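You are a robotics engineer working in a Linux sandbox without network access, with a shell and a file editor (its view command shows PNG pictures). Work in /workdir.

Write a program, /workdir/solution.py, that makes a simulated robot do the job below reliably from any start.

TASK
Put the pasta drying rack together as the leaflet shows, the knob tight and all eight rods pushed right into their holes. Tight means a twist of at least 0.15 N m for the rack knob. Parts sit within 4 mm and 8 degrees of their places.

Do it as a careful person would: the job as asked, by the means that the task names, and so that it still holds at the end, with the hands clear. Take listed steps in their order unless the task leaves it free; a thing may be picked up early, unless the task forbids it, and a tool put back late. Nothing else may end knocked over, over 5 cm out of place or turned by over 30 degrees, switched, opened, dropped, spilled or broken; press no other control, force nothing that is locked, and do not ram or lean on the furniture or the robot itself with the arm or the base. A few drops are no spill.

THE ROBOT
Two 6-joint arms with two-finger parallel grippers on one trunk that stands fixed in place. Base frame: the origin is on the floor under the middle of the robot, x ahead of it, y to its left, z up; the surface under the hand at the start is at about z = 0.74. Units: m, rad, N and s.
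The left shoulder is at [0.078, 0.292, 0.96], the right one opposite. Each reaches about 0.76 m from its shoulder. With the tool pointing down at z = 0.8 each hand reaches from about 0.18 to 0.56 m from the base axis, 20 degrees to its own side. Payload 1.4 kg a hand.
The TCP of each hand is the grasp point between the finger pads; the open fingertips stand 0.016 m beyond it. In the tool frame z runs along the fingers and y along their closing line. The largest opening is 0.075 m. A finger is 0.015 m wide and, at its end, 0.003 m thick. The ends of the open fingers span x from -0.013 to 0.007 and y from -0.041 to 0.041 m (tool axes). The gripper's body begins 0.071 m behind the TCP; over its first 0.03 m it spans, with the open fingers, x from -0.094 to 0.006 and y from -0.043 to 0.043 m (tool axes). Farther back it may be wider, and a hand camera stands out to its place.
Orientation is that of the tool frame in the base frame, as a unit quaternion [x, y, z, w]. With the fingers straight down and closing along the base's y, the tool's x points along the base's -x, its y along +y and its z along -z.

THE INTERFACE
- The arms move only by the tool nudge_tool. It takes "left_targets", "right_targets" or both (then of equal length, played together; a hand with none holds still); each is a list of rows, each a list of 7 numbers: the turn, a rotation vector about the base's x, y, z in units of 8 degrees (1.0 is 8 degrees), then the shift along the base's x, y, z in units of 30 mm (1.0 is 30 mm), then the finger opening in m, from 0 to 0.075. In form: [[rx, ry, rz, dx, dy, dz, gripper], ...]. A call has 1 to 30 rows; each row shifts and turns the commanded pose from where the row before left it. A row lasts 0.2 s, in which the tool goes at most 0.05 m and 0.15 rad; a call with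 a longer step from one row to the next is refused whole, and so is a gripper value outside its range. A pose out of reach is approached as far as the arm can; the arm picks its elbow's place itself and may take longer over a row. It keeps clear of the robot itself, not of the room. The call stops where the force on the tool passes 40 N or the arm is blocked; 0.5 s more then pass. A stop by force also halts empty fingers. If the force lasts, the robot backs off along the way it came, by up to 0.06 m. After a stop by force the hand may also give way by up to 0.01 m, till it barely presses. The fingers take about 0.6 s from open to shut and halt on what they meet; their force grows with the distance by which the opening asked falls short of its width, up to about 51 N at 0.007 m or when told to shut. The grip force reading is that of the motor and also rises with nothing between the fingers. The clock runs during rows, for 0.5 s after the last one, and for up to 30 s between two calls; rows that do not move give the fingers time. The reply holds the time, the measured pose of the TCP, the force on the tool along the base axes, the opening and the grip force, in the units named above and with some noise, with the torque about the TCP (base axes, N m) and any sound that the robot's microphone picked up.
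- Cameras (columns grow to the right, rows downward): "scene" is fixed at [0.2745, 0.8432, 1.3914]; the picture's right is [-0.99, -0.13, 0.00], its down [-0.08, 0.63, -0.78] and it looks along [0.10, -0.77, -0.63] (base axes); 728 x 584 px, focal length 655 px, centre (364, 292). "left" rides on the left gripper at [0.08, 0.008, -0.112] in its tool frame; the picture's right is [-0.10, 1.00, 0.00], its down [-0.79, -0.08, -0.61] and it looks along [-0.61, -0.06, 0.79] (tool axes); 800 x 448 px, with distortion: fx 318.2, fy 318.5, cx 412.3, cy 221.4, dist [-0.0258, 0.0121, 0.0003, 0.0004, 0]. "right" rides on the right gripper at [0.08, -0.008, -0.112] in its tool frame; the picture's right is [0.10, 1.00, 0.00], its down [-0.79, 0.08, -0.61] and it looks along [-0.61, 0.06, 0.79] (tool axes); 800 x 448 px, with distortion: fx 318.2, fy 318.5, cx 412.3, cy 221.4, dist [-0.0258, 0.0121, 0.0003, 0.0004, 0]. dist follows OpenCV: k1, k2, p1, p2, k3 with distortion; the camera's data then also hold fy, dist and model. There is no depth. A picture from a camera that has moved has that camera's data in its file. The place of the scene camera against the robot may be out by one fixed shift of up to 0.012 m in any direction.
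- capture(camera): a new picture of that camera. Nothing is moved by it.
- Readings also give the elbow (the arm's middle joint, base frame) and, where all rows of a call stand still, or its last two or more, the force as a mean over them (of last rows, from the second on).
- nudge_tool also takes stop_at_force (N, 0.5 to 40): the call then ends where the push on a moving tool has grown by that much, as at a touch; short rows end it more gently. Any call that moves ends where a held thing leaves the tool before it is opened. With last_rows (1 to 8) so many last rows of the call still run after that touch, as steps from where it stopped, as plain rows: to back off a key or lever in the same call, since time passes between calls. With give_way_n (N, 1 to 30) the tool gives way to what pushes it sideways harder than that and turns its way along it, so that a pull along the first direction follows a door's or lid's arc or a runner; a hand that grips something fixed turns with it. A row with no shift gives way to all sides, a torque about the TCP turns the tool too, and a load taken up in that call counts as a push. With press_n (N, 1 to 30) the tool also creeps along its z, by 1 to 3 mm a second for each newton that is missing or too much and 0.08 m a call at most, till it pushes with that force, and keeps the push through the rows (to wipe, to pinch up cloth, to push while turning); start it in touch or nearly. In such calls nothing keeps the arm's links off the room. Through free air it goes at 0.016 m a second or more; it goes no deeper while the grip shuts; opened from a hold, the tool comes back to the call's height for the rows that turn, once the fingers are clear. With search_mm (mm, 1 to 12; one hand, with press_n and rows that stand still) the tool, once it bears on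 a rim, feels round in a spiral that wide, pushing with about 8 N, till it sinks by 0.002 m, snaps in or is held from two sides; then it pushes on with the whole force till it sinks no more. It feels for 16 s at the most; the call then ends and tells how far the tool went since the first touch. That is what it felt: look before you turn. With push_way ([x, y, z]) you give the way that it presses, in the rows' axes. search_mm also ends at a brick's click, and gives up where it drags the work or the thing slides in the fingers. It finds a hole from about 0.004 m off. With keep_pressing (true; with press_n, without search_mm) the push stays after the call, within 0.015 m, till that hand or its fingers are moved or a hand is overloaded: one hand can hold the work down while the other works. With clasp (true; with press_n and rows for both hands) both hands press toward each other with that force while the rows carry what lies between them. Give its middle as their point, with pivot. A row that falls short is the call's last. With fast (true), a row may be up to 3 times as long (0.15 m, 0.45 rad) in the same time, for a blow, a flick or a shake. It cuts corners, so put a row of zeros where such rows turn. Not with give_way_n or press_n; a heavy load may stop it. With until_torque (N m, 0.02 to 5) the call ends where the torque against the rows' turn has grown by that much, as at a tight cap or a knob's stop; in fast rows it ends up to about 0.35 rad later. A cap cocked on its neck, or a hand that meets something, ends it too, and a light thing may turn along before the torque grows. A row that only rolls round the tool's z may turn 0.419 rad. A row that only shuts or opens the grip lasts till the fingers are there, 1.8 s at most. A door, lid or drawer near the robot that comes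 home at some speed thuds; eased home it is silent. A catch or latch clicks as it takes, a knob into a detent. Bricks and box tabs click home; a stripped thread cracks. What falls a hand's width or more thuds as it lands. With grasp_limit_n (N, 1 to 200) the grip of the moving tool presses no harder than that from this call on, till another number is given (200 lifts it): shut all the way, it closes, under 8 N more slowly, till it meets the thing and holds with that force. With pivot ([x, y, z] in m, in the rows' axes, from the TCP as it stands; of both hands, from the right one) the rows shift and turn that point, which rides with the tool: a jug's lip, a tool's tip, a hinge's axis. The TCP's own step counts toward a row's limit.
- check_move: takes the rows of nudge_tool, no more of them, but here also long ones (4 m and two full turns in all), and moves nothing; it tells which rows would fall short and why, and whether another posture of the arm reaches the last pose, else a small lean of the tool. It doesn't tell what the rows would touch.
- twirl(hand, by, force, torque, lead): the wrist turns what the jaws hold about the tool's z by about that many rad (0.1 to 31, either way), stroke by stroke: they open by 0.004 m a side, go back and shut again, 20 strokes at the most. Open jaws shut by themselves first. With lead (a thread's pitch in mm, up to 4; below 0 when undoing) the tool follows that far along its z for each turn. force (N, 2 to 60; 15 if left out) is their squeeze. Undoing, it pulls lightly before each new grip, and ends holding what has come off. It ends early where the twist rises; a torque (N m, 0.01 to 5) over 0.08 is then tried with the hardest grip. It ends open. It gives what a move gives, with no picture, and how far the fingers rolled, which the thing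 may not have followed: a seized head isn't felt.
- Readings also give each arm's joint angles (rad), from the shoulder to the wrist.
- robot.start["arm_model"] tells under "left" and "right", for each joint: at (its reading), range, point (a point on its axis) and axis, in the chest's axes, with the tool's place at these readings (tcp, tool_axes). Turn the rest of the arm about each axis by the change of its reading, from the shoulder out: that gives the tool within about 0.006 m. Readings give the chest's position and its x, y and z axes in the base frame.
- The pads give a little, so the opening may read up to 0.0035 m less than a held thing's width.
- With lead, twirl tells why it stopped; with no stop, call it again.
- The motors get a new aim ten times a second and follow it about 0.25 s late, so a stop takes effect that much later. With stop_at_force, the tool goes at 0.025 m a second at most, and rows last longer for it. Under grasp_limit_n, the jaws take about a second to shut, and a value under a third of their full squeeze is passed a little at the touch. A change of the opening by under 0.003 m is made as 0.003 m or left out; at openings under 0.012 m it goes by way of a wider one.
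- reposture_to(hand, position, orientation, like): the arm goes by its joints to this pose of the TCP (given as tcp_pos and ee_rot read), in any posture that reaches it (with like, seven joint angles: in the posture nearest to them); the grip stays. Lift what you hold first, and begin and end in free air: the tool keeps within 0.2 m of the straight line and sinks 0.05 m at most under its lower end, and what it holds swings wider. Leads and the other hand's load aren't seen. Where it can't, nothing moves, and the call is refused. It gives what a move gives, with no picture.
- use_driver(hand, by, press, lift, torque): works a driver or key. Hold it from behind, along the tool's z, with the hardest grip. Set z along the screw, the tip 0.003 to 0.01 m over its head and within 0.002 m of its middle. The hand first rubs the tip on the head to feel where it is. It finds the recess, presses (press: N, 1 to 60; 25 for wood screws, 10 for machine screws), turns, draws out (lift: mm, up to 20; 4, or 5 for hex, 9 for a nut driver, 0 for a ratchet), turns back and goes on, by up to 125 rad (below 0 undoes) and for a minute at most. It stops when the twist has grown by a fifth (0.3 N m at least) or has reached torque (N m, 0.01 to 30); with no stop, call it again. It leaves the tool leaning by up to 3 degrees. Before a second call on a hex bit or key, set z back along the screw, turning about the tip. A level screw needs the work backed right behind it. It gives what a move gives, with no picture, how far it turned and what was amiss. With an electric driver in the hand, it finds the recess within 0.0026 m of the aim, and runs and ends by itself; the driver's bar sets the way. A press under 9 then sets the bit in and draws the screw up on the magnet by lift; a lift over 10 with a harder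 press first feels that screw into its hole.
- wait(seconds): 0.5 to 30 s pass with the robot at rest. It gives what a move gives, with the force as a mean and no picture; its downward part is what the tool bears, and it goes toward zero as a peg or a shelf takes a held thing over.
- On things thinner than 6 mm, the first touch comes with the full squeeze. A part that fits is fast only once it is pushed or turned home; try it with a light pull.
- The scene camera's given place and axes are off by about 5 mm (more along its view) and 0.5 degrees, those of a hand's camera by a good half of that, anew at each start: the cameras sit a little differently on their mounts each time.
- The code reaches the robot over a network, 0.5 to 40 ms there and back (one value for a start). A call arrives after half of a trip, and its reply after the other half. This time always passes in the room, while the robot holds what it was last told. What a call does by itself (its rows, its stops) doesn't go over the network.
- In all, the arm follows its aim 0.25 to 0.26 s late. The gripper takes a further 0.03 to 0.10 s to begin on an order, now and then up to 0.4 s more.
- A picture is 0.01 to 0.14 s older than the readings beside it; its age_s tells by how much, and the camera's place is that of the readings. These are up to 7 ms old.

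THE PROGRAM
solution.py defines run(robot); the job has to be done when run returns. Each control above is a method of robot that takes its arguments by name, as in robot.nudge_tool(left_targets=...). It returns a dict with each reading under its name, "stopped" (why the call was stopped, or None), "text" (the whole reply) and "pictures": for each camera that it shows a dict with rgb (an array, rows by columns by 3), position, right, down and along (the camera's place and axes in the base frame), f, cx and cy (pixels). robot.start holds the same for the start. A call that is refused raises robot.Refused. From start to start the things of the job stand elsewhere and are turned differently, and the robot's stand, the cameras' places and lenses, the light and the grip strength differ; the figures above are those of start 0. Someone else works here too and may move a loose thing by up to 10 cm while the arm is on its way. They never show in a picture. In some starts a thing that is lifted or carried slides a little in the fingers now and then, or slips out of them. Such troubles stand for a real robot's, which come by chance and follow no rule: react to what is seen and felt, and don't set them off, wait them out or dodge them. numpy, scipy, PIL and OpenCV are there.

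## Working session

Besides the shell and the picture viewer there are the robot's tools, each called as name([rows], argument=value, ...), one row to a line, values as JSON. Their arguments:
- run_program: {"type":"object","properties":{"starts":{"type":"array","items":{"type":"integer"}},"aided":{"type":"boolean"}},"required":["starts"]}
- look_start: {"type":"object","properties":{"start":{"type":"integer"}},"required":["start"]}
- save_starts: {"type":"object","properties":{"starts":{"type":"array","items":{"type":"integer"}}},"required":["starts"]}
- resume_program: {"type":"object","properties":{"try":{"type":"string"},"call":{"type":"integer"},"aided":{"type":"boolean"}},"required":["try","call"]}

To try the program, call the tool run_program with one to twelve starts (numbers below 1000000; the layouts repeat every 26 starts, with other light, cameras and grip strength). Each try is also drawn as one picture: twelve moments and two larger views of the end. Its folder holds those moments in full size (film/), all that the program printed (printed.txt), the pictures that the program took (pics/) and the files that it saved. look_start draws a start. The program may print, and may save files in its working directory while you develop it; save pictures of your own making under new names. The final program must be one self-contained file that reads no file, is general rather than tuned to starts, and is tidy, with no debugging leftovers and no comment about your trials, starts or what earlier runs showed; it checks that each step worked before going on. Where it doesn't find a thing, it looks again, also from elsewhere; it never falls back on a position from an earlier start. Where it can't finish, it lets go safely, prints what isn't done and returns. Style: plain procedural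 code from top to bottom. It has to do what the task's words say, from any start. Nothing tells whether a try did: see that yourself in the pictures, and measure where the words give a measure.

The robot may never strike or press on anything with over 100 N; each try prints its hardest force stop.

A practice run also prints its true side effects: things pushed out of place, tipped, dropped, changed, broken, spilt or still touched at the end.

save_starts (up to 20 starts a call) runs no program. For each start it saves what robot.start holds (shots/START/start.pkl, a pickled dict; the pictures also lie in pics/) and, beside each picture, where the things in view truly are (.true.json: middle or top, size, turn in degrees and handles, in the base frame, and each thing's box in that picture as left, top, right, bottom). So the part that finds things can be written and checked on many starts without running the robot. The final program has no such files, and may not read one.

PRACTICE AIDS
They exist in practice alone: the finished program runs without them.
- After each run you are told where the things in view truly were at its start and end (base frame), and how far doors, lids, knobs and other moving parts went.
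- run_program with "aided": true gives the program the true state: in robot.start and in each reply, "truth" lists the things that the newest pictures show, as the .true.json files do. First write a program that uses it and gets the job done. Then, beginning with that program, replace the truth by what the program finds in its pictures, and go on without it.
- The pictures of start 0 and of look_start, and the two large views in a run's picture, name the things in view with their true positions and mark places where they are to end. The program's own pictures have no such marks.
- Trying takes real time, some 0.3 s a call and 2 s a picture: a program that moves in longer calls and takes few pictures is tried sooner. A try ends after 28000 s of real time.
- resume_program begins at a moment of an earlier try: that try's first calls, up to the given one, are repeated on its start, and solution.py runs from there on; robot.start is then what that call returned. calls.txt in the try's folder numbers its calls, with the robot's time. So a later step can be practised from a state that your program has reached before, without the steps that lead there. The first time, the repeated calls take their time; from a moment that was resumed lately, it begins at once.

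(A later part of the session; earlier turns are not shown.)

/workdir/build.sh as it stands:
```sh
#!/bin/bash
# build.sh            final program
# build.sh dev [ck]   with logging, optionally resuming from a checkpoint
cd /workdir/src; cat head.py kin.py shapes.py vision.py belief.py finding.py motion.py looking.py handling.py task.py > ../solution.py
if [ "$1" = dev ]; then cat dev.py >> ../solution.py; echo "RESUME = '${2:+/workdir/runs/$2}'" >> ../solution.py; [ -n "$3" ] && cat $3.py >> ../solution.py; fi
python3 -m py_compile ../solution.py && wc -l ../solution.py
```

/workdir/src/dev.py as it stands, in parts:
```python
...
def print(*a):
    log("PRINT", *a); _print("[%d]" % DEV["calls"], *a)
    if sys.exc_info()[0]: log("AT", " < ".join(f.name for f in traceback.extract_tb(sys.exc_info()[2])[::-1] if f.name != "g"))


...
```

```bash
cd /workdir && ./build.sh dev && ls runs | tail -15 && cat src/task.py
```

```text
2997 ../solution.py
056_start242
056_start251
057_start124
058_start263
058_start264
058_start269
058_start270
058_start272
058_start273
058_start274
058_start275
058_start279
058_start280
058_start283
058_start284


# ---------------------------------------------------------------- the foot, the post and what goes on it

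RIMS = {UPPER: [0.0105], POST: [0.0245, 0.009], RED: [0.079, 0.055], SPACER: [0.0552, 0.031], GREEN: [0.0215], KNOB: [0.0092]}
OVER_RIM = 0.0065
UNDERSIDE = {UPPER: 0.014, POST: POST_END, RED: 0.012, SPACER: 0.017, GREEN: 0.012, KNOB: 0.016}
KNOB_STARTED = 0.0085


def blockers():
    """The loose parts that lie where the foot has to go."""
    lower_bar = part_boxes(LOWER, WORLD["site"])
    return [name for name in loose() if name != LOWER and clearance(name, where(name), lower_bar if name == UPPER else foot_boxes()) < 0.012]


def choose_site():
    """Picks the rack's place: within easy reach of both arms, with room to turn, and with few parts to clear away."""
    options, lower_bar = [], where(LOWER)[:3, 3]
    for x, y, yaw in product(np.arange(0.36, 0.56, 0.01), np.arange(-0.12, 0.121, 0.01), (np.pi / 4, -np.pi / 4)):
        WORLD["site"] = pose([x, y, TABLE + 0.014], rz(yaw))
        room = min(box_distance(WORLD["site"][:3, 3], fixture_boxes(), 0.2) - 0.02, x - WORLD["table"][0] + 0.005) - FOOT_RADIUS
        cost = ((x - 0.41) / 0.05) ** 2 + (y / 0.045) ** 2 + 250 * max(-room, 0) + np.linalg.norm(lower_bar - WORLD["site"][:3, 3])
        options.append((cost + 0.7 * len(blockers()), WORLD["site"]))
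    WORLD["site"] = min(options, key=lambda option: option[0])[1]


def out_of_reach_later():
    """The parts that can be got at now, but not once the rack stands."""
    names = [name for name in STACK[1:] if name in loose() and not can_take(name, job_of(name)["boxes"])]
    return [name for name in names if can_take(name, obstacles([name])) or name != POST and np.isfinite(plan_drawing(name)[0])]


def shake_rack(shift, tilt):
    """Adds doubt about the rack after a touch: its foot may have slid, and its post may lean in its loose seat."""
    loosen(LOWER, [shift, shift, 0, 0, 0, 8 * shift])
    if POST in WORLD["rack"]:
        loosen(POST, [0.0002, 0.0002, 0, tilt, tilt, 0.004], pose(apply(where(POST), [0, 0, -0.12])))


def relocate_rack(pic, poses):
    """Tries other poses for the foot, with all that stands on it, and takes the one with which the picture agrees best, if it agrees well."""
    parts, saved, fits = WORLD["rack"] + list(WORLD["holes"].values()), snapshot(), []
    for T in poses:
        THINGS[LOWER]["T"] = T
        scores = list(fit_picture(pic, parts)[0].values()) or [0.0]
        fits.append((np.sum(scores) - 0.5 * len(scores), np.mean(scores), where(LOWER)))
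        restore(saved)
    _, score, T = max(fits, key=lambda fit: fit[0])
    if score > 0.72:
        THINGS[LOWER]["T"] = WORLD["site"] = T
        measure(pic, parts)
    return score > 0.72


def off_seat(name):
    """How a part lies against its seat: sideways, in height and in angle."""
    step = step_between(nearest_turn(name, seat(name)), where(name))
    return np.hypot(step[0], step[1]), step[2], np.linalg.norm(step[3:])


def seated(name):
    aside, height, angle = off_seat(name)
    return aside < 0.003 and abs(height) < (KNOB_STARTED if name == KNOB else 0.0025) and angle < (0.25 if name == KNOB else 0.11)


def join_rack(name):
    """From now on a part counts as being in its seat, with the little play that it has there."""
    if name != LOWER:
        under, T = SEAT[name][0], nearest_turn(name, seat(name))
        lift = np.clip(off_seat(name)[1], 0, KNOB_STARTED) if name == KNOB else 0
        put(name, inv(where(under)) @ shifted(T, lift * UP), [0.0002, 0.0002, 0.001 if name == KNOB else 0.0002, 0.002, 0.002, 0.025], under)
    WORLD["rack"].append(name)


def lay_lower_bar():
    set_down(LOWER, WORLD["site"])
    if np.linalg.norm((where(LOWER) - WORLD["site"])[:2, 3]) > 0.015:
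        raise Setback("the %s has not come to lie at its site" % LOWER)
    join_rack(LOWER)


def underside(name):
    """The middle of a held part's lower face, in the tool frame."""
    return apply(THINGS[name]["T"], -UNDERSIDE[name] * np.sign(where(name)[2, 2]) * UP)


def over_seat(name, height):
    """The tool's pose at which a held part is at a height over its seat."""
    return tool_for(name, shifted(nearest_turn(name, seat(name)), height * UP))


def fine_aim(name, height):
    return over_seat(name, height), underside(name), allowing(0.0005, 0.0022, 0.014)


def gets_past(name, rim):
    """Lowers a held part past a rim, and tells whether it got there.

    On the foot, a part that has caught is pressed down lightly with a push that leans to each corner in turn, so that its bevel slides in."""
    hand, on_foot = carrier(name), name in (UPPER, POST)
    step = fine_step(hand, *fine_aim(name, rim - (0.002 if on_foot else 0.005)))[1]
    follow({hand: timed(hand, true_joints(hand) + [0 * step, step], 0.12)}, False)
    for corner in ((0, 0, 0), (1, 1, 0), (-1, -1, 0), (1, -1, 0), (-1, 1, 0), (0, 0, 0)) if on_foot else ():
        if off_seat(name)[1] > rim - 0.0005:
            way = seat(name)[:3, :3] @ corner
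            force = 0.8 * way - 2.5 * UP
            push = np.append(force, np.cross(tool_pose(hand)[:3, :3] @ underside(name), force))
            follow({hand: reached(hand, [shifted(over_seat(name, rim), 0.001 * way)] * 3)}, False, {hand: push})
    return off_seat(name)[1] < rim


def fit_on(name):
    """Lowers a held part onto the rack, guided by both hands' cameras, and lets it go in its seat.

    Its rims are the heights over the seat below which it is past an edge that it can catch on."""
    hand, under, guides = carrier(name), SEAT[name][0], WORLD["rack"][2:] or list(WORLD["rack"])

    def take_view(anew):
        point = seat(name)[:3, 3] + (RIMS[name][0] + OVER_RIM - UNDERSIDE[name]) * UP
        watch(OTHER[hand], [name, GREEN if name == KNOB else under], point, reached(hand, [over_seat(name, 0.0)]), anew)

    def look_twice():
        if max(*look(OTHER[hand], [name, *guides])[1:], *check_hold(name, guides)) < AGREES:
            raise Setback("the %s is not where it was" % under)

    def line_up(height, views):
        go_straight(hand, over_seat(name, height), 0.2, not ARMS[hand]["push"].any())
        for view in range(views):
            if view:
                take_view(True)
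            for _ in range(3):
                look_twice()
                if fine_step(hand, *fine_aim(name, height))[0] < 1.4:
                    break
                settle({hand: fine_aim(name, height)}, 3)

    stand_back(OTHER[hand])
    shake_rack(0.002, 0.003)
    carry(name, job_of(name), guides)
    take_view(False)
    look_twice()
    for rim in RIMS[name]:
        if rim == RIMS[name][0]:
            line_up(rim + OVER_RIM, 1 + (name == POST))
        elif off_seat(name)[1] > rim + OVER_RIM + 0.002:
            go_straight(hand, over_seat(name, rim + OVER_RIM), 0.12, False)
        for attempt in range(6):
            if attempt:
                shake_rack(0.002, 0.004)
                line_up(rim + OVER_RIM, 1 + (name == POST or attempt % 2 == 0))
            if off_seat(name)[1] < rim or gets_past(name, rim):
                break
        else:
            raise Setback("the %s does not go on" % name)
    for height in np.linspace(off_seat(name)[1], 0.001, 1 + int(np.ceil(off_seat(name)[1] / 0.014)))[1:] if name != KNOB else ():
        go_straight(hand, over_seat(name, height), 0.12, False)
        if off_seat(name)[1] > height + 0.004:
            break
    let_go(name)
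    shake_rack(0.002, 0.004)
    T = nearest_turn(name, seat(name))
    put(name, inv(where(under)) @ shifted(T, 0.007 * (name == KNOB) * UP), [0.001, 0.001, 0.004, 0.02, 0.02, 0.03], under)
    seen = max(look(camera, [name, *guides])[0] for camera in (OTHER[hand], hand))
    if seen < AGREES or not seated(name):
        forget(name)
        raise Setback("the %s does not sit in its place" % name)
    join_rack(name)


# ---------------------------------------------------------------- the knob

KNOB_OPENING, TWIST, MOST_TWIST = 0.046, 0.5, 0.75


def knob_arc(hand):
    """The cost, the lean and the headings of the widest clockwise stroke that a hand can make on the knob."""
    centre, options = where(KNOB)[:3, 3], []
    for half, lean in product((52, 44, 36, 28), (48, 56, 40)):
        headings = bearing(hand, centre) + np.radians(np.linspace(half, -half, 15))
        cost = hold_costs(hand, KNOB_OPENING, knob_poses(np.radians(lean), headings), 0 * UP, obstacles([KNOB])).max()
        cost += (52 - half) / 6 + abs(lean - 48) / 16 + WORLD["chance"].uniform(0, 0.7 * WORLD["failures"])
        options.append((cost, np.radians(lean), headings))
    return min(options, key=lambda option: option[0])


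def knob_poses(lean, headings):
    return pose(where(KNOB)[:3, 3] + 0.002 * UP, tool_axes(headings, lean))


def turning_hand():
    """The hand that can turn the knob best, with the lean and the headings of its stroke."""
    arcs = {hand: knob_arc(hand) for hand in SIDE}
    hand = min(SIDE, key=lambda hand: arcs[hand][0])
    if np.isinf(arcs[hand][0]):
        raise Setback("no hand can turn the %s" % KNOB)
    return hand, *arcs[hand][1:]


def hold_foot(hand, coming):
    """Takes the foot by the end of a bar, clear of the other arm's coming joint angles."""
    options = []
    for name, S, lean in product((LOWER, UPPER), symmetries(LOWER), (28, 35, 45, 52)):
        G = S @ pose([-0.08, 0, 0.004], tool_axes(0, np.radians(lean)))
        cost = hold_costs(hand, 0.06, (where(name) @ G)[None], 0 * UP, obstacles([name]))[0]
        if np.isfinite(cost):
            apart = arm_gaps(hand, *arm_balls(hand, reached(hand, [where(name) @ G]), 0.06), coming)[0]
            options.append((cost + 100 * max(0.06 - apart, 0) + abs(lean - 45) / 20, name, G))
    if not options:
        raise Setback("the %s hand cannot hold the foot" % hand)
    take_hold(hand, *min(options, key=lambda option: option[0])[1:])


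def check_knob(hand):
    """How high the knob stands over its seat."""
    shake_rack(0.003, 0.004)
    loosen(KNOB, [0.0002, 0.0002, 0.002, 0.003, 0.003, 0])
    if look(hand, [KNOB, GREEN, POST, SPACER])[0] < ABSENT:
        raise Setback("the %s is not on the post" % KNOB)
    return off_seat(KNOB)[1]


def tighten():
    """Screws the knob down stroke by stroke, while the other hand holds the foot, until two strokes in a row meet the twist."""
    hand, lean, headings = turning_hand()
    stand_back(hand)
    hold_foot(OTHER[hand], reached(hand, knob_poses(lean, headings)))
    shake_rack(0.002, 0.003)
    reach_for(hand, KNOB, inv(where(KNOB)) @ knob_poses(lean, headings[0]), KNOB_OPENING)
    stops = 0
    for stroke in range(40):
        grip(hand, 0.0)
        if abs(ARMS[hand]["width"] - WIDTH[KNOB] + 0.001) > 0.004:
            raise Setback("the fingers have missed the %s" % KNOB)
        stopped = follow({hand: rows_through(hand, knob_poses(lean, headings[1:]), 0.5 if stops else 0.9)}, False, until_torque=TWIST)["stopped"]
        stops = stops + 1 if stopped else 0
        ARMS[hand]["opening"] = KNOB_OPENING
        T = tool_pose(hand)
        back = headings[wrap(headings - np.arctan2(T[1, 2], T[0, 2])) > -0.02][::-1]
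        follow({hand: rows_through(hand, knob_poses(lean, back if len(back) else headings[:1]), 1.0)}, fingers_first=True)
        height = check_knob(hand) if stopped or stroke % 5 == 4 else None
        if stopped and ("torque" not in stopped or height > 0.002):
            raise Setback("the hand was stopped before the %s was down" % KNOB)
        if stops == 2:
            break
    else:
        raise Setback("the %s has not come tight" % KNOB)
    WORLD["tight"] = True
    grip(OTHER[hand], 0.06)
    back_off(SIDE)
    shake_rack(0.003, 0.003)
    look(OTHER[hand], [LOWER, UPPER, POST])


def turn_rack(angle):
    """Turns the whole rack clockwise by its knob, which only makes that tighter."""
    hand, lean, headings = turning_hand()
    stand_back(OTHER[hand])
    sweep = min(angle + 0.03, headings[0] - headings[-1])
    headings = headings.mean() + np.linspace(sweep / 2, -sweep / 2, 15)
    take_hold(hand, KNOB, inv(where(KNOB)) @ knob_poses(lean, headings[0]))
    start, centre, before = where(LOWER), where(KNOB)[:3, 3], tool_pose(hand)
    follow({hand: rows_through(hand, knob_poses(lean, headings[1:]), 0.5)}, False, until_torque=MOST_TWIST)
    turned = yaw_of(tool_pose(hand)[:3, :3] @ before[:3, :3].T) + 0.03
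    THINGS[LOWER]["T"] = swung(start, centre, turned)
    shake_rack(0.005, 0.003)
    grip(hand, approach_opening(KNOB))
    back_off([hand])
    pic = picture(hand)
    if min(compare(pic, [GREEN, RED, KNOB, SPACER])[:2]) < AGREES:
        if not relocate_rack(pic, [swung(start, centre, part) for part in np.linspace(turned, 0, 2 + int(abs(turned) / 0.17))]):
            raise Setback("the rack has not turned as it should")


# ---------------------------------------------------------------- the rods

def opposite(hole):
    return hole[0], (hole[1] + 2) % 4


def turn_needed(hole):
    """The clockwise angle that would bring a hole, or the one opposite, to face left."""
    out = -hole_pose(hole, 0)[:3, 2]
    return (np.arctan2(out[1], out[0]) - np.pi / 2 + 0.22) % np.pi - 0.22


def open_holes():
    """The holes still to be filled or pushed home, of the red hub first."""
    holes = [[(hub, side) for side in range(4) if (hub, side) not in WORLD["home"]] for hub in (RED, GREEN)]
    return holes[0] or holes[1]


def mouth_of(hole):
    """The middle of a hole's opening, with z pointing in."""
    return hole_pose(hole, 0) @ pose([0, 0, ROD_HALF])


def tip_in(rod, hole):
    """Where a rod's tip lies in a hole: across it, both ways, and in depth."""
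    T, mouth = where(rod), mouth_of(hole)
    return apply(inv(mouth), T[:3, 3] + ROD_HALF * np.sign(T[:3, 2] @ mouth[:3, 2]) * T[:3, 2])


def choose_rod(hand):
    """The rod that a hand holds already or can best take to its hole; one that lies in the way of the foot goes first."""
    options = []
    for rod in sorted(set(RODS) - set(WORLD["holes"].values()) - set(WORLD["chosen"].values())):
        if carrier(rod):
            cost = -100 if carrier(rod) == hand else 100
        else:
            cost = min(plan_transfer(rod, rod_job(rod, hand))[0], 20) - 10 * SIDE[hand] * np.clip(where(rod)[1, 3] - where(RED)[1, 3], -0.1, 0.1)
            cost -= 30 * (clearance(rod, where(rod), foot_boxes(12)) < 0.005 and can_take(rod, obstacles([rod])))
        options.append((cost, rod))
    return min(options)[1]


def retake_rod(hand, hole):
    """Takes hold of a rod that sits in its hole."""
    rod = WORLD["holes"][hole]
    relabel(rod, where(rod) @ pose(R=rx(np.pi * (where(rod)[:3, 2] @ hole_pose(hole, 0)[:3, 2] < 0))))
    job = rod_job(rod, hand)
    costs, poses = grasp_costs(hand, rod, where(rod) @ symmetries(rod)[:36], job["way"] / 2, job["boxes"])
< truncated lines 339-406 >
...    for depth in (0.004, 0.01):
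                follow({hand: straight_rows(hand, aim(hand, depth), 0.1) for hand in outside}, False)
        for force in (2, 4, 6, 8, 9, 2):
            push(force)
        if depth_of("left") + depth_of("right") > 2 * HOLE_DEPTH - 0.006:
            break
        shake_rack(0.005, 0.015)
        look_at_tips(SIDE)
        outside = [hand for hand in SIDE if depth_of(hand) < 0.008]
        follow({hand: [true_joints(hand)] * 2 for hand in SIDE}, False)
    else:
        raise Setback("a rod does not go into the %s" % pair["left"][0])
    for hand, rod in rods.items():
        if slipped_out(rod):
            raise Setback("a rod has slipped out of the fingers")
    for hand, rod in rods.items():
        ARMS[hand]["opening"] = approach_opening(rod)
        sit_in(rod, pair[hand], HOLE_DEPTH, 0.0007)
    WORLD["chosen"], WORLD["home"] = {}, WORLD["home"] | set(pair.values())
    play({hand: [ARMS[hand]["aim"]] for hand in SIDE})
    back_off(SIDE)
    shake_rack(0.004, 0.006)
    check_rods([rod for hand, rod in rods.items() if unseen(hand, [rod])])


def sit_in(rod, hole, depth, doubt):
    """From now on a rod counts as sitting in a hole, where it may droop a little."""
    middle = mouth_of(hole) @ pose([0, 0, depth / 2])
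    T = displaced(middle, np.append(np.zeros(3), 0.05 * np.cross(middle[:3, 2], UP))) @ pose([0, 0, depth / 2 - ROD_HALF])
    put(rod, inv(where(hole[0])) @ T, np.zeros(6), hole[0])
    loosen(rod, [0.0003, 0.0003, doubt, 0.02, 0.02, 0], middle)
    WORLD["holes"][hole] = rod


def unseen(camera, rods):
    """Measures rods in their holes, and returns those that the camera does not show there."""
    return [rod for rod, score in zip(rods, look(camera, [*rods, RED, GREEN, POST])) if score < AGREES]


def standing_out():
    """The holes whose rods have been pushed home but do not look it."""
    return {hole for hole in WORLD["home"] if tip_in(WORLD["holes"][hole], hole)[2] < HOLE_DEPTH - 0.0025}


def check_rods(lost):
    """Looks from more places at the rods that have not been seen in their holes or that stand out, and notes which still do."""
    for view, camera in enumerate(["scene", *SIDE, *SIDE]):
        rods = sorted({*lost, *(WORLD["holes"][hole] for hole in standing_out())})
        if not rods:
            break
        if camera in SIDE:
            stand_back(OTHER[camera])
            watch(camera, rods, where(rods[view % len(rods)])[:3, 3], anew=view > 2)
        for hole, rod in WORLD["holes"].items():
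            if rod in lost:
                sit_in(rod, hole, HOLE_DEPTH - 0.001, 0.001 * (2 + view))
        lost = [rod for rod in unseen(camera, rods) if rod in lost]
    for rod in lost:
        forget(rod)
    WORLD["home"] = WORLD["home"] - standing_out()
    if lost:
        raise Setback("a rod is not in its hole")


def work_on_rods():
    """Does one step towards filling the next two holes: turns the rack, fetches a rod, or pushes the pair home."""
    hole = min(open_holes(), key=turn_needed)
    held = [name for hand in SIDE for name in carried(hand)]
    if turn_needed(hole) > (0.45 if held else 0.2):
        WORLD["chosen"] = {}
        return move_aside(held[0]) if held else turn_rack(turn_needed(hole))
    hole = hole if hole_pose(hole, 0)[1, 2] < 0 else opposite(hole)
    WORLD["pair"] = {"left": hole, "right": opposite(hole)}
    for hand in SIDE:
        if WORLD["pair"][hand] in WORLD["holes"]:
            WORLD["chosen"].pop(hand, None)
        elif WORLD["chosen"].get(hand) not in loose() + held:
            WORLD["chosen"][hand] = choose_rod(hand)
    for name in held:
        if name not in WORLD["chosen"].values() or not ready(name):
            return move_aside(name)
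    waiting = [rod for rod in WORLD["chosen"].values() if rod not in held]
    return fetch(waiting[0]) if waiting else push_pair()


# ---------------------------------------------------------------- the last look, and setting the rods straight

FINGERTIPS = np.vstack([np.linspace((x, 0.002 * side, 0.016), (farther, 0.0075 * side, -0.02), 72)
                        for x, farther in ((-0.005, -0.032), (0.005, 0.007)) for side in (-1, 1)])
ROD_RADIUS, NEAR_END, CROOKED = 0.005, np.array([0, 0, 0.016 - ROD_HALF]), 0.0008


def look_down(hand, widest):
    """Takes a hand to where it sees the rods from above and from its own side of the rack, as far round as it can up to a heading."""
    point = where(SPACER)[:3, 3]
    poses = np.array([viewing_pose(hand, point, -SIDE[hand] * np.radians(heading), lean, distance, 22)
                      for heading, lean, distance in product(range(widest, 20, -15), (34, 42, 50), (0.24, 0.28))])
    Q, room = joints_for(hand, poses)
    usable = (room > 0.08) & (gaps(hand, Q, OPEN, obstacles(), NO_BALLS, [true_joints(OTHER[hand])]) > 0.025)
    ARMS[hand]["opening"] = OPEN
    travel(hand, poses[usable][0]) if usable.any() else watch(hand, RODS, point)


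def off_line(hole, point):
    """The level way by which a point of a rod, in its own frame, lies beside the line of its hole."""
    T = hole_pose(hole, HOLE_DEPTH)
    return T[:3, 1] * apply(inv(T) @ where(WORLD["holes"][hole]), point)[1]


def touching_poses(point, way, turns):
    """The tool's poses in which the shut fingertips reach down behind a level rod and just touch it, and how steeply they bear down on it."""
    points = FINGERTIPS @ turns.swapaxes(1, 2)
    heights = points[..., 2] - points[..., 2].min(1, keepdims=True) - 0.009
    bulges = np.sqrt(np.abs(ROD_RADIUS ** 2 - heights ** 2))
    first = np.arange(len(turns)), np.where(np.abs(heights) < ROD_RADIUS, points @ way + bulges, -1).argmax(1)
    return pose(point + np.outer(heights[first], UP) - np.outer(bulges[first], way) - points[first], turns), heights[first] / ROD_RADIUS


def plan_nudge(hole):
    """How a rod can be swung into line by a push near its outer end: the cost, the hand, the tool's last pose in the hub's frame, and the way back."""
    rod, off, plans = WORLD["holes"][hole], off_line(hole, NEAR_END), []
    point, back = apply(where(rod), NEAR_END) - off, off + 0.007 * unit(off)
    boxes = [(T, half + 0.008) for T, half in obstacles([rod])]
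    heading, lean = np.radians(list(product(range(-75, 76, 15), range(0, 61, 6)))).T
    for hand in SIDE:
        tools, slopes = touching_poses(point, -unit(off), tool_axes(bearing(hand, point) + heading, lean))
        costs = hold_costs(hand, 0.0, shifted(tools, back), -back, boxes) + np.where(slopes < 0.65, 8 * slopes ** 2, np.inf)
        costs += WORLD["chance"].uniform(0, 0.7 * WORLD["failures"], len(costs))
        plans.append((costs.min(), hand, inv(where(hole[0])) @ tools[costs.argmin()], back))
    return min(plans, key=lambda plan: plan[0])


def nudge_rod(hole, hand, G, back):
    """Swings a rod, which has play in its hole, into line with the shut fingertips."""
    rod = WORLD["holes"][hole]
    stand_back(OTHER[hand])
    grip(hand, 0.0)
    travel(hand, backed(shifted(where(hole[0]) @ G, back), 0.055))
    if max(look(hand, [rod, RED, GREEN, POST])) < AGREES:
        raise Setback("the rack is not where it was")
    T = where(hole[0]) @ G
    go_straight(hand, backed(shifted(T, back), 0.02))
    go_straight(hand, shifted(T, back), 0.25)
    go_straight(hand, shifted(T, 0.001 * unit(back)), 0.1)
    settle({hand: (T, 0.008 * UP, allowing(0.003, 0.0008, 0.05, unit(back)))})
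    sit_in(rod, hole, HOLE_DEPTH, 0.001)
    go_straight(hand, shifted(T, back), 0.2)
    back_off([hand])


def inspect():
    """Looks the finished rack over from both sides, and sets straight the rods that point to one side."""
    doubtful = set(RODS)
    for hole, rod in WORLD["holes"].items():
        sit_in(rod, hole, HOLE_DEPTH, 0.002)
        loosen(rod, [0, 0, 0, 0.028, 0, 0], mouth_of(hole))
    for widest, hand in product((90, 68), SIDE):
        if widest == 90 or doubtful:
            stand_back(OTHER[hand])
            look_down(hand, widest)
            doubtful &= set(unseen(hand, RODS))
    check_rods(sorted(doubtful))
    if not open_holes():
        WORLD["rounds"] += 1
        limit = CROOKED + 0.00015 * WORLD["rounds"]
        plans = {hole: plan_nudge(hole) for hole in sorted(WORLD["holes"]) if np.linalg.norm(off_line(hole, np.zeros(3))) > limit}
        WORLD["inspected"] = not plans
        for hole in sorted(plans, key=lambda hole: plans[hole][1], reverse=True):
            if np.isfinite(plans[hole][0]):
                nudge_rod(hole, *plans[hole][1:])


# ---------------------------------------------------------------- the whole job

MOST_IDLE_STEPS, MOST_ROUNDS = 30, 6


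def search_on_rack(pic):
    """Looks whether the part that is due, or a rod, has come to rest on the rack itself."""
    due = [name for name in STACK if name not in WORLD["rack"]]
    if due and due[0] in missing() and due[0] != LOWER:
        name = due[0]
        tries = [try_place(pic, name, shifted(seat(name), height * UP), [0.002, 0.002, 0.004, 0.05, 0.05, 0.1])
                 for height in np.arange(0, RIMS[name][0] + OVER_RIM, 0.007)]
        score, T = max(tries, key=lambda found: found[0])
        if score > 0.72:
            put(name, T, [0.002, 0.002, 0.003, 0.03, 0.03, 0.05])
            measure(pic, [name] + WORLD["rack"])
    for hole in product((RED, GREEN), range(4)) if WORLD["pair"] else ():
        rods = [name for name in missing() if name in RODS]
        if rods and hole not in WORLD["holes"]:
            tries = [try_place(pic, rods[0], hole_pose(hole, depth), [0.003, 0.004, 0.004, 0.06, 0.06, 0.06]) for depth in (0.01, 0.018)]
            if max(score for score, _ in tries) > 0.75:
                sit_in(rods[0], hole, 0.012, 0.004)
                measure(pic, [rods[0], hole[0]])


def search_rack(pic):
    """Looks for the rack near the place where a picture does not show it."""
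    T = where(LOWER)
    places = [place for place in likely_places(pic, LOWER, lying(LOWER)[0], 4) if np.linalg.norm(place[:2] - T[:2, 3]) < 0.13]
    turns = np.arange(4 if WORLD["holes"] else 2 if UPPER in WORLD["rack"] else 1) * np.pi / 2
    shake_rack(0.006, 0.003)
    relocate_rack(pic, [T] + [pose([x, y, T[2, 3]], rz(yaw + extra)) for x, y, yaw in places for extra in turns])


def take_stock(pic):
    """Measures everything in a picture, and looks for the parts that are missing or that it does not show where they were."""
    scores = measure(pic, [name for name in known() if not carrier(name)])
    if np.mean([scores[name] for name in WORLD["rack"] if name in scores] or [1]) < 0.45:
        search_rack(pic)
    nudged = [name for name in loose() if scores.get(name, 1) < AGREES]
    for name in nudged:
        loosen(name, [0.004, 0.004, 0, 0, 0, 0.04])
    again = measure(pic, nudged, 0.75)
    doubtful = {name: THINGS.pop(name) for name in nudged if scores[name] < 0.45 and again.get(name, 1) < 0.75}
    if WORLD["rack"]:
        search_on_rack(pic)
    search_missing(pic, True)
    THINGS.update({name: thing for name, thing in doubtful.items() if name not in THINGS and not overlaps(name, thing["T"])})


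def find_missing():
    """Looks for lost parts from ever other places."""
    for index, hand in product(range(len(OVERVIEWS)), SIDE):
        T = overview_pose(hand, index)
        if missing() and gaps(hand, reached(hand, T), OPEN, obstacles(carried(hand)), load_balls(hand)) > 0.02:
            stand_back(OTHER[hand])
            travel(hand, T)
            take_stock(picture(hand))
            if missing():
                take_stock(picture("scene"))
    if missing():
        raise Setback("not found: %s" % ", ".join(missing()))


def get_clear():
    """After a setback, frees each hand from what it touches; a part that it still holds stays in it."""
    for hand in SIDE:
        for name in carried(hand):
            if slipped_out(name):
                forget(name)
        near = gaps(hand, true_joints(hand), ARMS[hand]["width"], obstacles(carried(hand)), load_balls(hand)) < 0.012
        if near and carried(hand):
            ease_off(hand, way_out(carried(hand)[0]))
        elif near:
            grip(hand, ARMS[hand]["opening"] or min(OPEN, ARMS[hand]["width"] + 0.02))
            ease_off(hand, -0.05 * tool_pose(hand)[:3, 2])
    if WORLD["rack"]:
        shake_rack(0.008, 0.004)
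    for hand in SIDE:
        take_stock(picture(hand))


def next_step():
    """Does the next thing that the job needs."""
    take_stock(picture("scene"))
    find_missing()
    due = [name for name in STACK if name not in WORLD["rack"]]
    held = [name for hand in SIDE for name in carried(hand)]
    if due:
        name = due[0]
        first = (blockers() or out_of_reach_later()) if name in (LOWER, UPPER) and not held else []
        if held and held[0] != name:
            move_aside(held[0])
        elif name != LOWER and not held and seated(name):
            join_rack(name)
        elif first:
            move_aside(first[0]) if can_take(first[0], obstacles(first[:1])) else make_way(first[0])
        elif ready(name):
            lay_lower_bar() if name == LOWER else fit_on(name)
        else:
            fetch(name)
    elif not WORLD["tight"]:
        tighten()
    elif open_holes():
        work_on_rods()
    else:
        inspect()


def give_up():
    """Puts down what the hands hold and says what is not done."""
    for hand in SIDE:
        try:
            get_clear()
            for name in carried(hand):
                move_aside(name)
        except (Setback, WORLD["robot"].Refused) as trouble:
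            print("While putting things down:", trouble)
    left = ["the %s is not in place" % name for name in STACK if name not in WORLD["rack"]]
    left += ["the knob is not tight"] * (not WORLD["tight"]) + ["%d rods are not home" % (8 - len(WORLD["home"]))] * (len(WORLD["home"]) < 8)
    print("Not done:", "; ".join(left) or "the rods have not all been seen to sit straight")


def run(robot):
    begin(robot)
    work(robot)


def work(robot):
    most_done, idle, shaken = 0, 0, False
    while not WORLD["inspected"] and idle < MOST_IDLE_STEPS and WORLD["rounds"] < MOST_ROUNDS:
        try:
            if WORLD["site"] is None:
                survey()
                choose_site()
            if shaken:
                get_clear()
            next_step()
            shaken = False
        except (Setback, robot.Refused) as trouble:
            print("Setback:", trouble)
            shaken, WORLD["failures"] = True, WORLD["failures"] + 1
        done, idle = len(WORLD["rack"]) + len(WORLD["home"]) + WORLD["tight"], idle + 1
        if done > most_done:
            most_done, idle, WORLD["failures"] = done, 0, 0
    if WORLD["inspected"]:
        print("The rack is together, its knob tight and its eight rods home.")
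    else:
        give_up()
    for hand in SIDE:
        try:
            stand_back(hand)
        except (Setback, robot.Refused) as trouble:
            print("While standing back:", trouble)
```

```bash
cd /workdir && rm -rf src_059 && cp -r src src_059 && python3 -c "
print([(s,s%26) for s in (283,284,286,287,288,291,292,293,294,296,297,304)])"; cat src/dev.py | sed -n 1,200p
```

```text
[(283, 23), (284, 24), (286, 0), (287, 1), (288, 2), (291, 5), (292, 6), (293, 7), (294, 8), (296, 10), (297, 11), (304, 18)]


# ================================================================ development only
import pickle, time, os, sys, json, traceback
np.set_printoptions(precision=2, suppress=True, linewidth=200)
DEV = {"calls": 0, "t": 0.0, "pics": 0, "log": None, "t0": time.time()}
SHORT = {LOWER: "LO", UPPER: "UP", POST: "PO", RED: "RE", SPACER: "SP", GREEN: "GR", KNOB: "KN", **{r: "r%d" % (i + 1) for i, r in enumerate(RODS)}}


def log(*a):
    if DEV["log"] is None:
        DEV["log"] = open("log.txt", "w")
    DEV["log"].write("[%d %.0fs|%.0f] " % (DEV["calls"], DEV["t"], time.time() - DEV["t0"]) + " ".join(map(str, a)) + "\n"); DEV["log"].flush()


_print = print
def print(*a):
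    log("PRINT", *a); _print("[%d]" % DEV["calls"], *a)
    if sys.exc_info()[0]: log("AT", " < ".join(f.name for f in traceback.extract_tb(sys.exc_info()[2])[::-1] if f.name != "g"))


def show(T):
    return "%s %s" % ((T[:3, 3] * 1e3).round(1), np.degrees(turn_vector(T)).round(1))


class Counted:
    def __init__(self, robot):
        self.robot, self.start, self.Refused = robot, robot.start, robot.Refused

    def __getattr__(self, name):
        def call(**kw):
            reply = getattr(self.robot, name)(**kw)
            DEV["calls"] += 1
            DEV["t"] = reply.get("t", DEV["t"])
            DEV["reply"] = reply
            if "truth" in reply:
                DEV["truth"] = reply["truth"]
                if name == "capture":
                    open("truth.jsonl", "a").write(json.dumps([DEV["calls"], reply["truth"]]) + "\n")
            if reply.get("stopped"):
                log("STOPPED", name, reply["stopped"])
            extra = [l for l in reply["text"].split("\n") if not l.startswith(("t:", "left_", "right_", "chest", "left joints", "right joints"))]
            if extra and name != "capture":
                log("TEXT", name, " | ".join(extra)[:400])
            return reply
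        return call


def overlay(pic, names, tag):
    im = cv2.resize(pic["rgb"], None, fx=1.5, fy=1.5, interpolation=cv2.INTER_CUBIC)
    for S in view_of(pic, names).values():
        for u, v in S["uv"]:
            cv2.circle(im, (int(round((u * 1.5 + .25) * 4)), int(round((v * 1.5 + .25) * 4))), 4, (0, 255, 255), -1, cv2.LINE_AA, 2)
    os.makedirs("ov", exist_ok=True)
    cv2.imwrite("ov/%03d_%s%s.jpg" % (DEV["calls"], pic["camera"], tag), im[..., ::-1], [cv2.IMWRITE_JPEG_QUALITY, 85])


def checkpoint(tag=""):
    os.makedirs("ck", exist_ok=True)
    start = {"pictures": {c: {k: (v if k != "rgb" else np.zeros(v.shape[:2] + (0,))) for k, v in p.items()} for c, p in WORLD["robot"].start["pictures"].items()}}
    pickle.dump((ARMS, THINGS, {k: v for k, v in WORLD.items() if k != "robot"}, start), open("ck/%03d%s.pkl" % (DEV["calls"], tag), "wb"))


def resume(robot, path):
    arms, things, world, start = pickle.load(open(path, "rb"))
    begin(robot) if "left" in robot.start.get("pictures", {}) else None
    ARMS.update(arms); THINGS.clear(); THINGS.update(things); WORLD.update(world)
    WORLD["robot"] = robot; WORLD.setdefault("rounds", 0)
    robot.start = start
    DEV["calls"] = int(os.path.basename(path).split("_")[0].split(".")[0])


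def held_note():
    out = []
    for hand in SIDE:
        for n in carried(hand):
            if n in SEAT and SEAT[n][0] in WORLD["rack"] and off_seat(n)[0] < 0.02:
                s = step_between(nearest_turn(n, seat(n)), where(n))
                out.append("%s %s %s" % (SHORT[n], (1e3 * s[:3]).round(1), np.degrees(s[3:]).round(1)))
            if n in RODS and hand in WORLD["pair"] and np.linalg.norm(tip_in(n, WORLD["pair"][hand])) < 0.04:
                out.append("%s %s" % (SHORT[n], (1e3 * tip_in(n, WORLD["pair"][hand])).round(1)))
    return " ".join(out)


_measure = measure
def measure(pic, names, need=0.62):
    if not os.path.exists("ck/%03d_m.pkl" % DEV["calls"]): checkpoint("_m")
    before = {n: inv(camera_state(pic)[0]) @ where(n) for n in names}
    scores = _measure(pic, names, need)
    C = inv(camera_state(pic)[0])
    log("  see", pic["camera"], " ".join("%s %.2f/%.1f" % (SHORT[n], s, 1e3 * np.linalg.norm((C @ where(n) - before[n])[:3, 3])) for n, s in scores.items()), "|", held_note())
    overlay(pic, known(), "")
    return scores


_follow = follow
def follow(paths, free=True, pushes=None, fingers_first=False, **options):
    if time.time() - DEV["t0"] > DEV.get("limit", 6000) + 100:
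        log("ABORT"); raise Abort()
    reply = _follow(paths, free, pushes, fingers_first, **options)
    if not free or held_note():
        log("  move", *["%s miss %s F%s M%.2f w%.1f" % (h, (1e3 * (tool_pose(h) - stand_pose(h) @ forward(h, Q[-1]))[:3, 3]).round(1), reply[h + "_wrist_force"], reply[h + "_moment"][2], 1e3 * ARMS[h]["width"]) for h, Q in paths.items()], "|", held_note())
    return reply


def brief(a):
    if isinstance(a, str): return SHORT.get(a, a)
    if isinstance(a, np.ndarray) and a.shape == (4, 4): return show(a)
    if isinstance(a, (float, bool, tuple)) or isinstance(a, np.ndarray) and a.size <= 6: return str(a)
    return ""


def logged(name, after=None):
    f = globals()[name]
    def g(*a, **k):
        if not after: log(name.upper(), *map(brief, a))
        r = f(*a, **k)
        if after: log(" ", name, after(r, *a))
        return r
    globals()[name] = g


for _n in "survey pick take_hold set_down move_aside draw_in make_way fit_on tighten turn_rack push_pair retake_rod inspect get_clear join_rack forget give_up".split(): logged(_n)
logged("choose_site", lambda r: show(WORLD["site"]) + str(WORLD["table"]) + "".join("\n    %s trim %s off %s" % (h, 1e3 * ARMS[h]["errors"][TRIM], 1e3 * ARMS[h]["errors"][OFFSET]) for h in SIDE))
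logged("sight_tip", lambda r, rod, hole: "%s %.2f %s" % (SHORT[rod], r, (1e3 * tip_in(rod, hole)).round(1)))
logged("check_knob", lambda r, h: round(r * 1e3, 1))
logged("search_in_hand", lambda r, p, n, s, h: (r, show(THINGS[n]["T"])))
def lateral_report():
    out = []
    for hole, rod in sorted(WORLD["holes"].items()):
        H = hole_pose(hole, HOLE_DEPTH); d = apply(inv(H), where(rod)[:3, 3]); way = -H[:3, 2]
        ccw = np.sign(np.cross(way, H[:3, 1])[2])
        s = "%s%+04.0f lat %+.1f sag %.1f out %+.1f" % (hole[0][0], np.degrees(np.arctan2(way[1], way[0])), 1e3 * d[1] * ccw, 1e3 * abs(d[0]), -1e3 * d[2])
        t = [x for x in DEV.get("truth", []) if x["name"] == "drying rod"]
        hub = [x for x in DEV.get("truth", []) if x["name"] == hole[0]]
        if t and hub:
            x = min(t, key=lambda x: np.linalg.norm(x["centre"] - where(rod)[:3, 3])); e = 1e3 * (np.array(x["centre"]) - hub[0]["centre"])
            if np.linalg.norm(x["centre"] - where(rod)[:3, 3]) < 0.03:
                s += " true %+.1f %+d r %.1f" % (81 * np.radians((np.degrees(np.arctan2(e[1], e[0])) - hub[0]["yaw"] + 45) % 90 - 45), (x["yaw"] - hub[0]["yaw"] + 45) % 90 - 45, np.hypot(e[0], e[1]))
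        out.append(s)
    return "".join("\n      ROD " + s for s in out)
def rod_report():
    out = []
    for hole, rod in WORLD["holes"].items():
        t = [x["centre"] for x in DEV.get("truth", []) if x["name"] == "drying rod"]
        hub = [x["centre"] for x in DEV.get("truth", []) if x["name"] == hole[0]]
        s = "%s %.1f off %.1f" % (SHORT[rod], 1e3 * tip_in(rod, hole)[2], 1e3 * np.linalg.norm((where(rod) - hole_pose(hole, HOLE_DEPTH))[:3, 3]))
        if t and hub:
            d = np.array(min(t, key=lambda c: np.linalg.norm(c - where(rod)[:3, 3]))) - hub[0]
            s += " (true r %.1f z %.0f)" % (1e3 * np.hypot(d[0], d[1]), 1e3 * d[2])
        out.append(s)
    return " | ".join(out)
logged("check_rods", lambda r, rods: lateral_report() if len(WORLD["holes"]) == 8 else rod_report())
_nudge_rod = nudge_rod
def nudge_rod(hole, hand, G, back):
    R = (where(hole[0]) @ G)[:3, :3]; way = -hole_pose(hole, 0)[:3, 2]
    log("NUDGE %s%+04.0f" % (hole[0][0], np.degrees(np.arctan2(way[1], way[0]))), hand, "push ccw %+d" % np.sign(np.cross(way, -back)[2]), "in tool", (-unit(back) @ R).round(2), "lean %.0f" % np.degrees(np.arccos(-R[2, 2])), "way %.1f" % (1e3 * np.linalg.norm(back)))
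    DEV["nudge"] = hole, hand, G, back
    _nudge_rod(hole, hand, G, back); DEV["nudge"] = None
_ask = ask
def ask(control, **k):
    r = _ask(control, **k)
    if DEV.get("nudge"):
        hole, hand, G, back = DEV["nudge"]; d = apply(tool_pose(hand), 0.008 * UP) - apply(where(hole[0]) @ G, 0.008 * UP)
        if np.linalg.norm(d) < 0.018: log("    tip short %.1f along %.1f up %.1f" % (1e3 * d @ unit(back), 1e3 * d @ hole_pose(hole, 0)[:3, 2], 1e3 * d[2]))
    return r
logged("relocate_rack", lambda r, p, poses: (r, len(poses), show(where(LOWER))))
logged("seated", lambda r, n: (SHORT[n], r, np.round(np.multiply(off_seat(n), [1e3, 1e3, 57]), 1).tolist()))
logged("enter", lambda r, n, T: SHORT[n] + " " + show(T))
logged("grip", lambda r, h, o: "%s %.1f" % (h, 1e3 * ARMS[h]["width"]))

class Abort(Exception): pass


_next_step = next_step
def next_step():
    checkpoint(); log("STEP")
    if time.time() - DEV["t0"] > DEV.get("limit", 6000) or WORLD["failures"] > DEV.get("fails", 4):
        log("ABORT"); raise Abort()
    _next_step()


def run(robot):
    robot = Counted(robot)
    try:
        DEV["t0"] = time.time()
        if RESUME: resume(robot, "/workdir/runs/" + [r for r in RESUME.replace("/workdir/runs/", "").split(",") if r.split("/")[0].split("_")[1] == os.getcwd().split("_")[-1]][0])
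        else: begin(robot)
        work(robot)
        log("END"); checkpoint()
        if "truth" in DEV: picture("scene")
    except Abort:
        if "truth" in DEV: picture("scene")
    except Exception:
        log(traceback.format_exc()); raise
```

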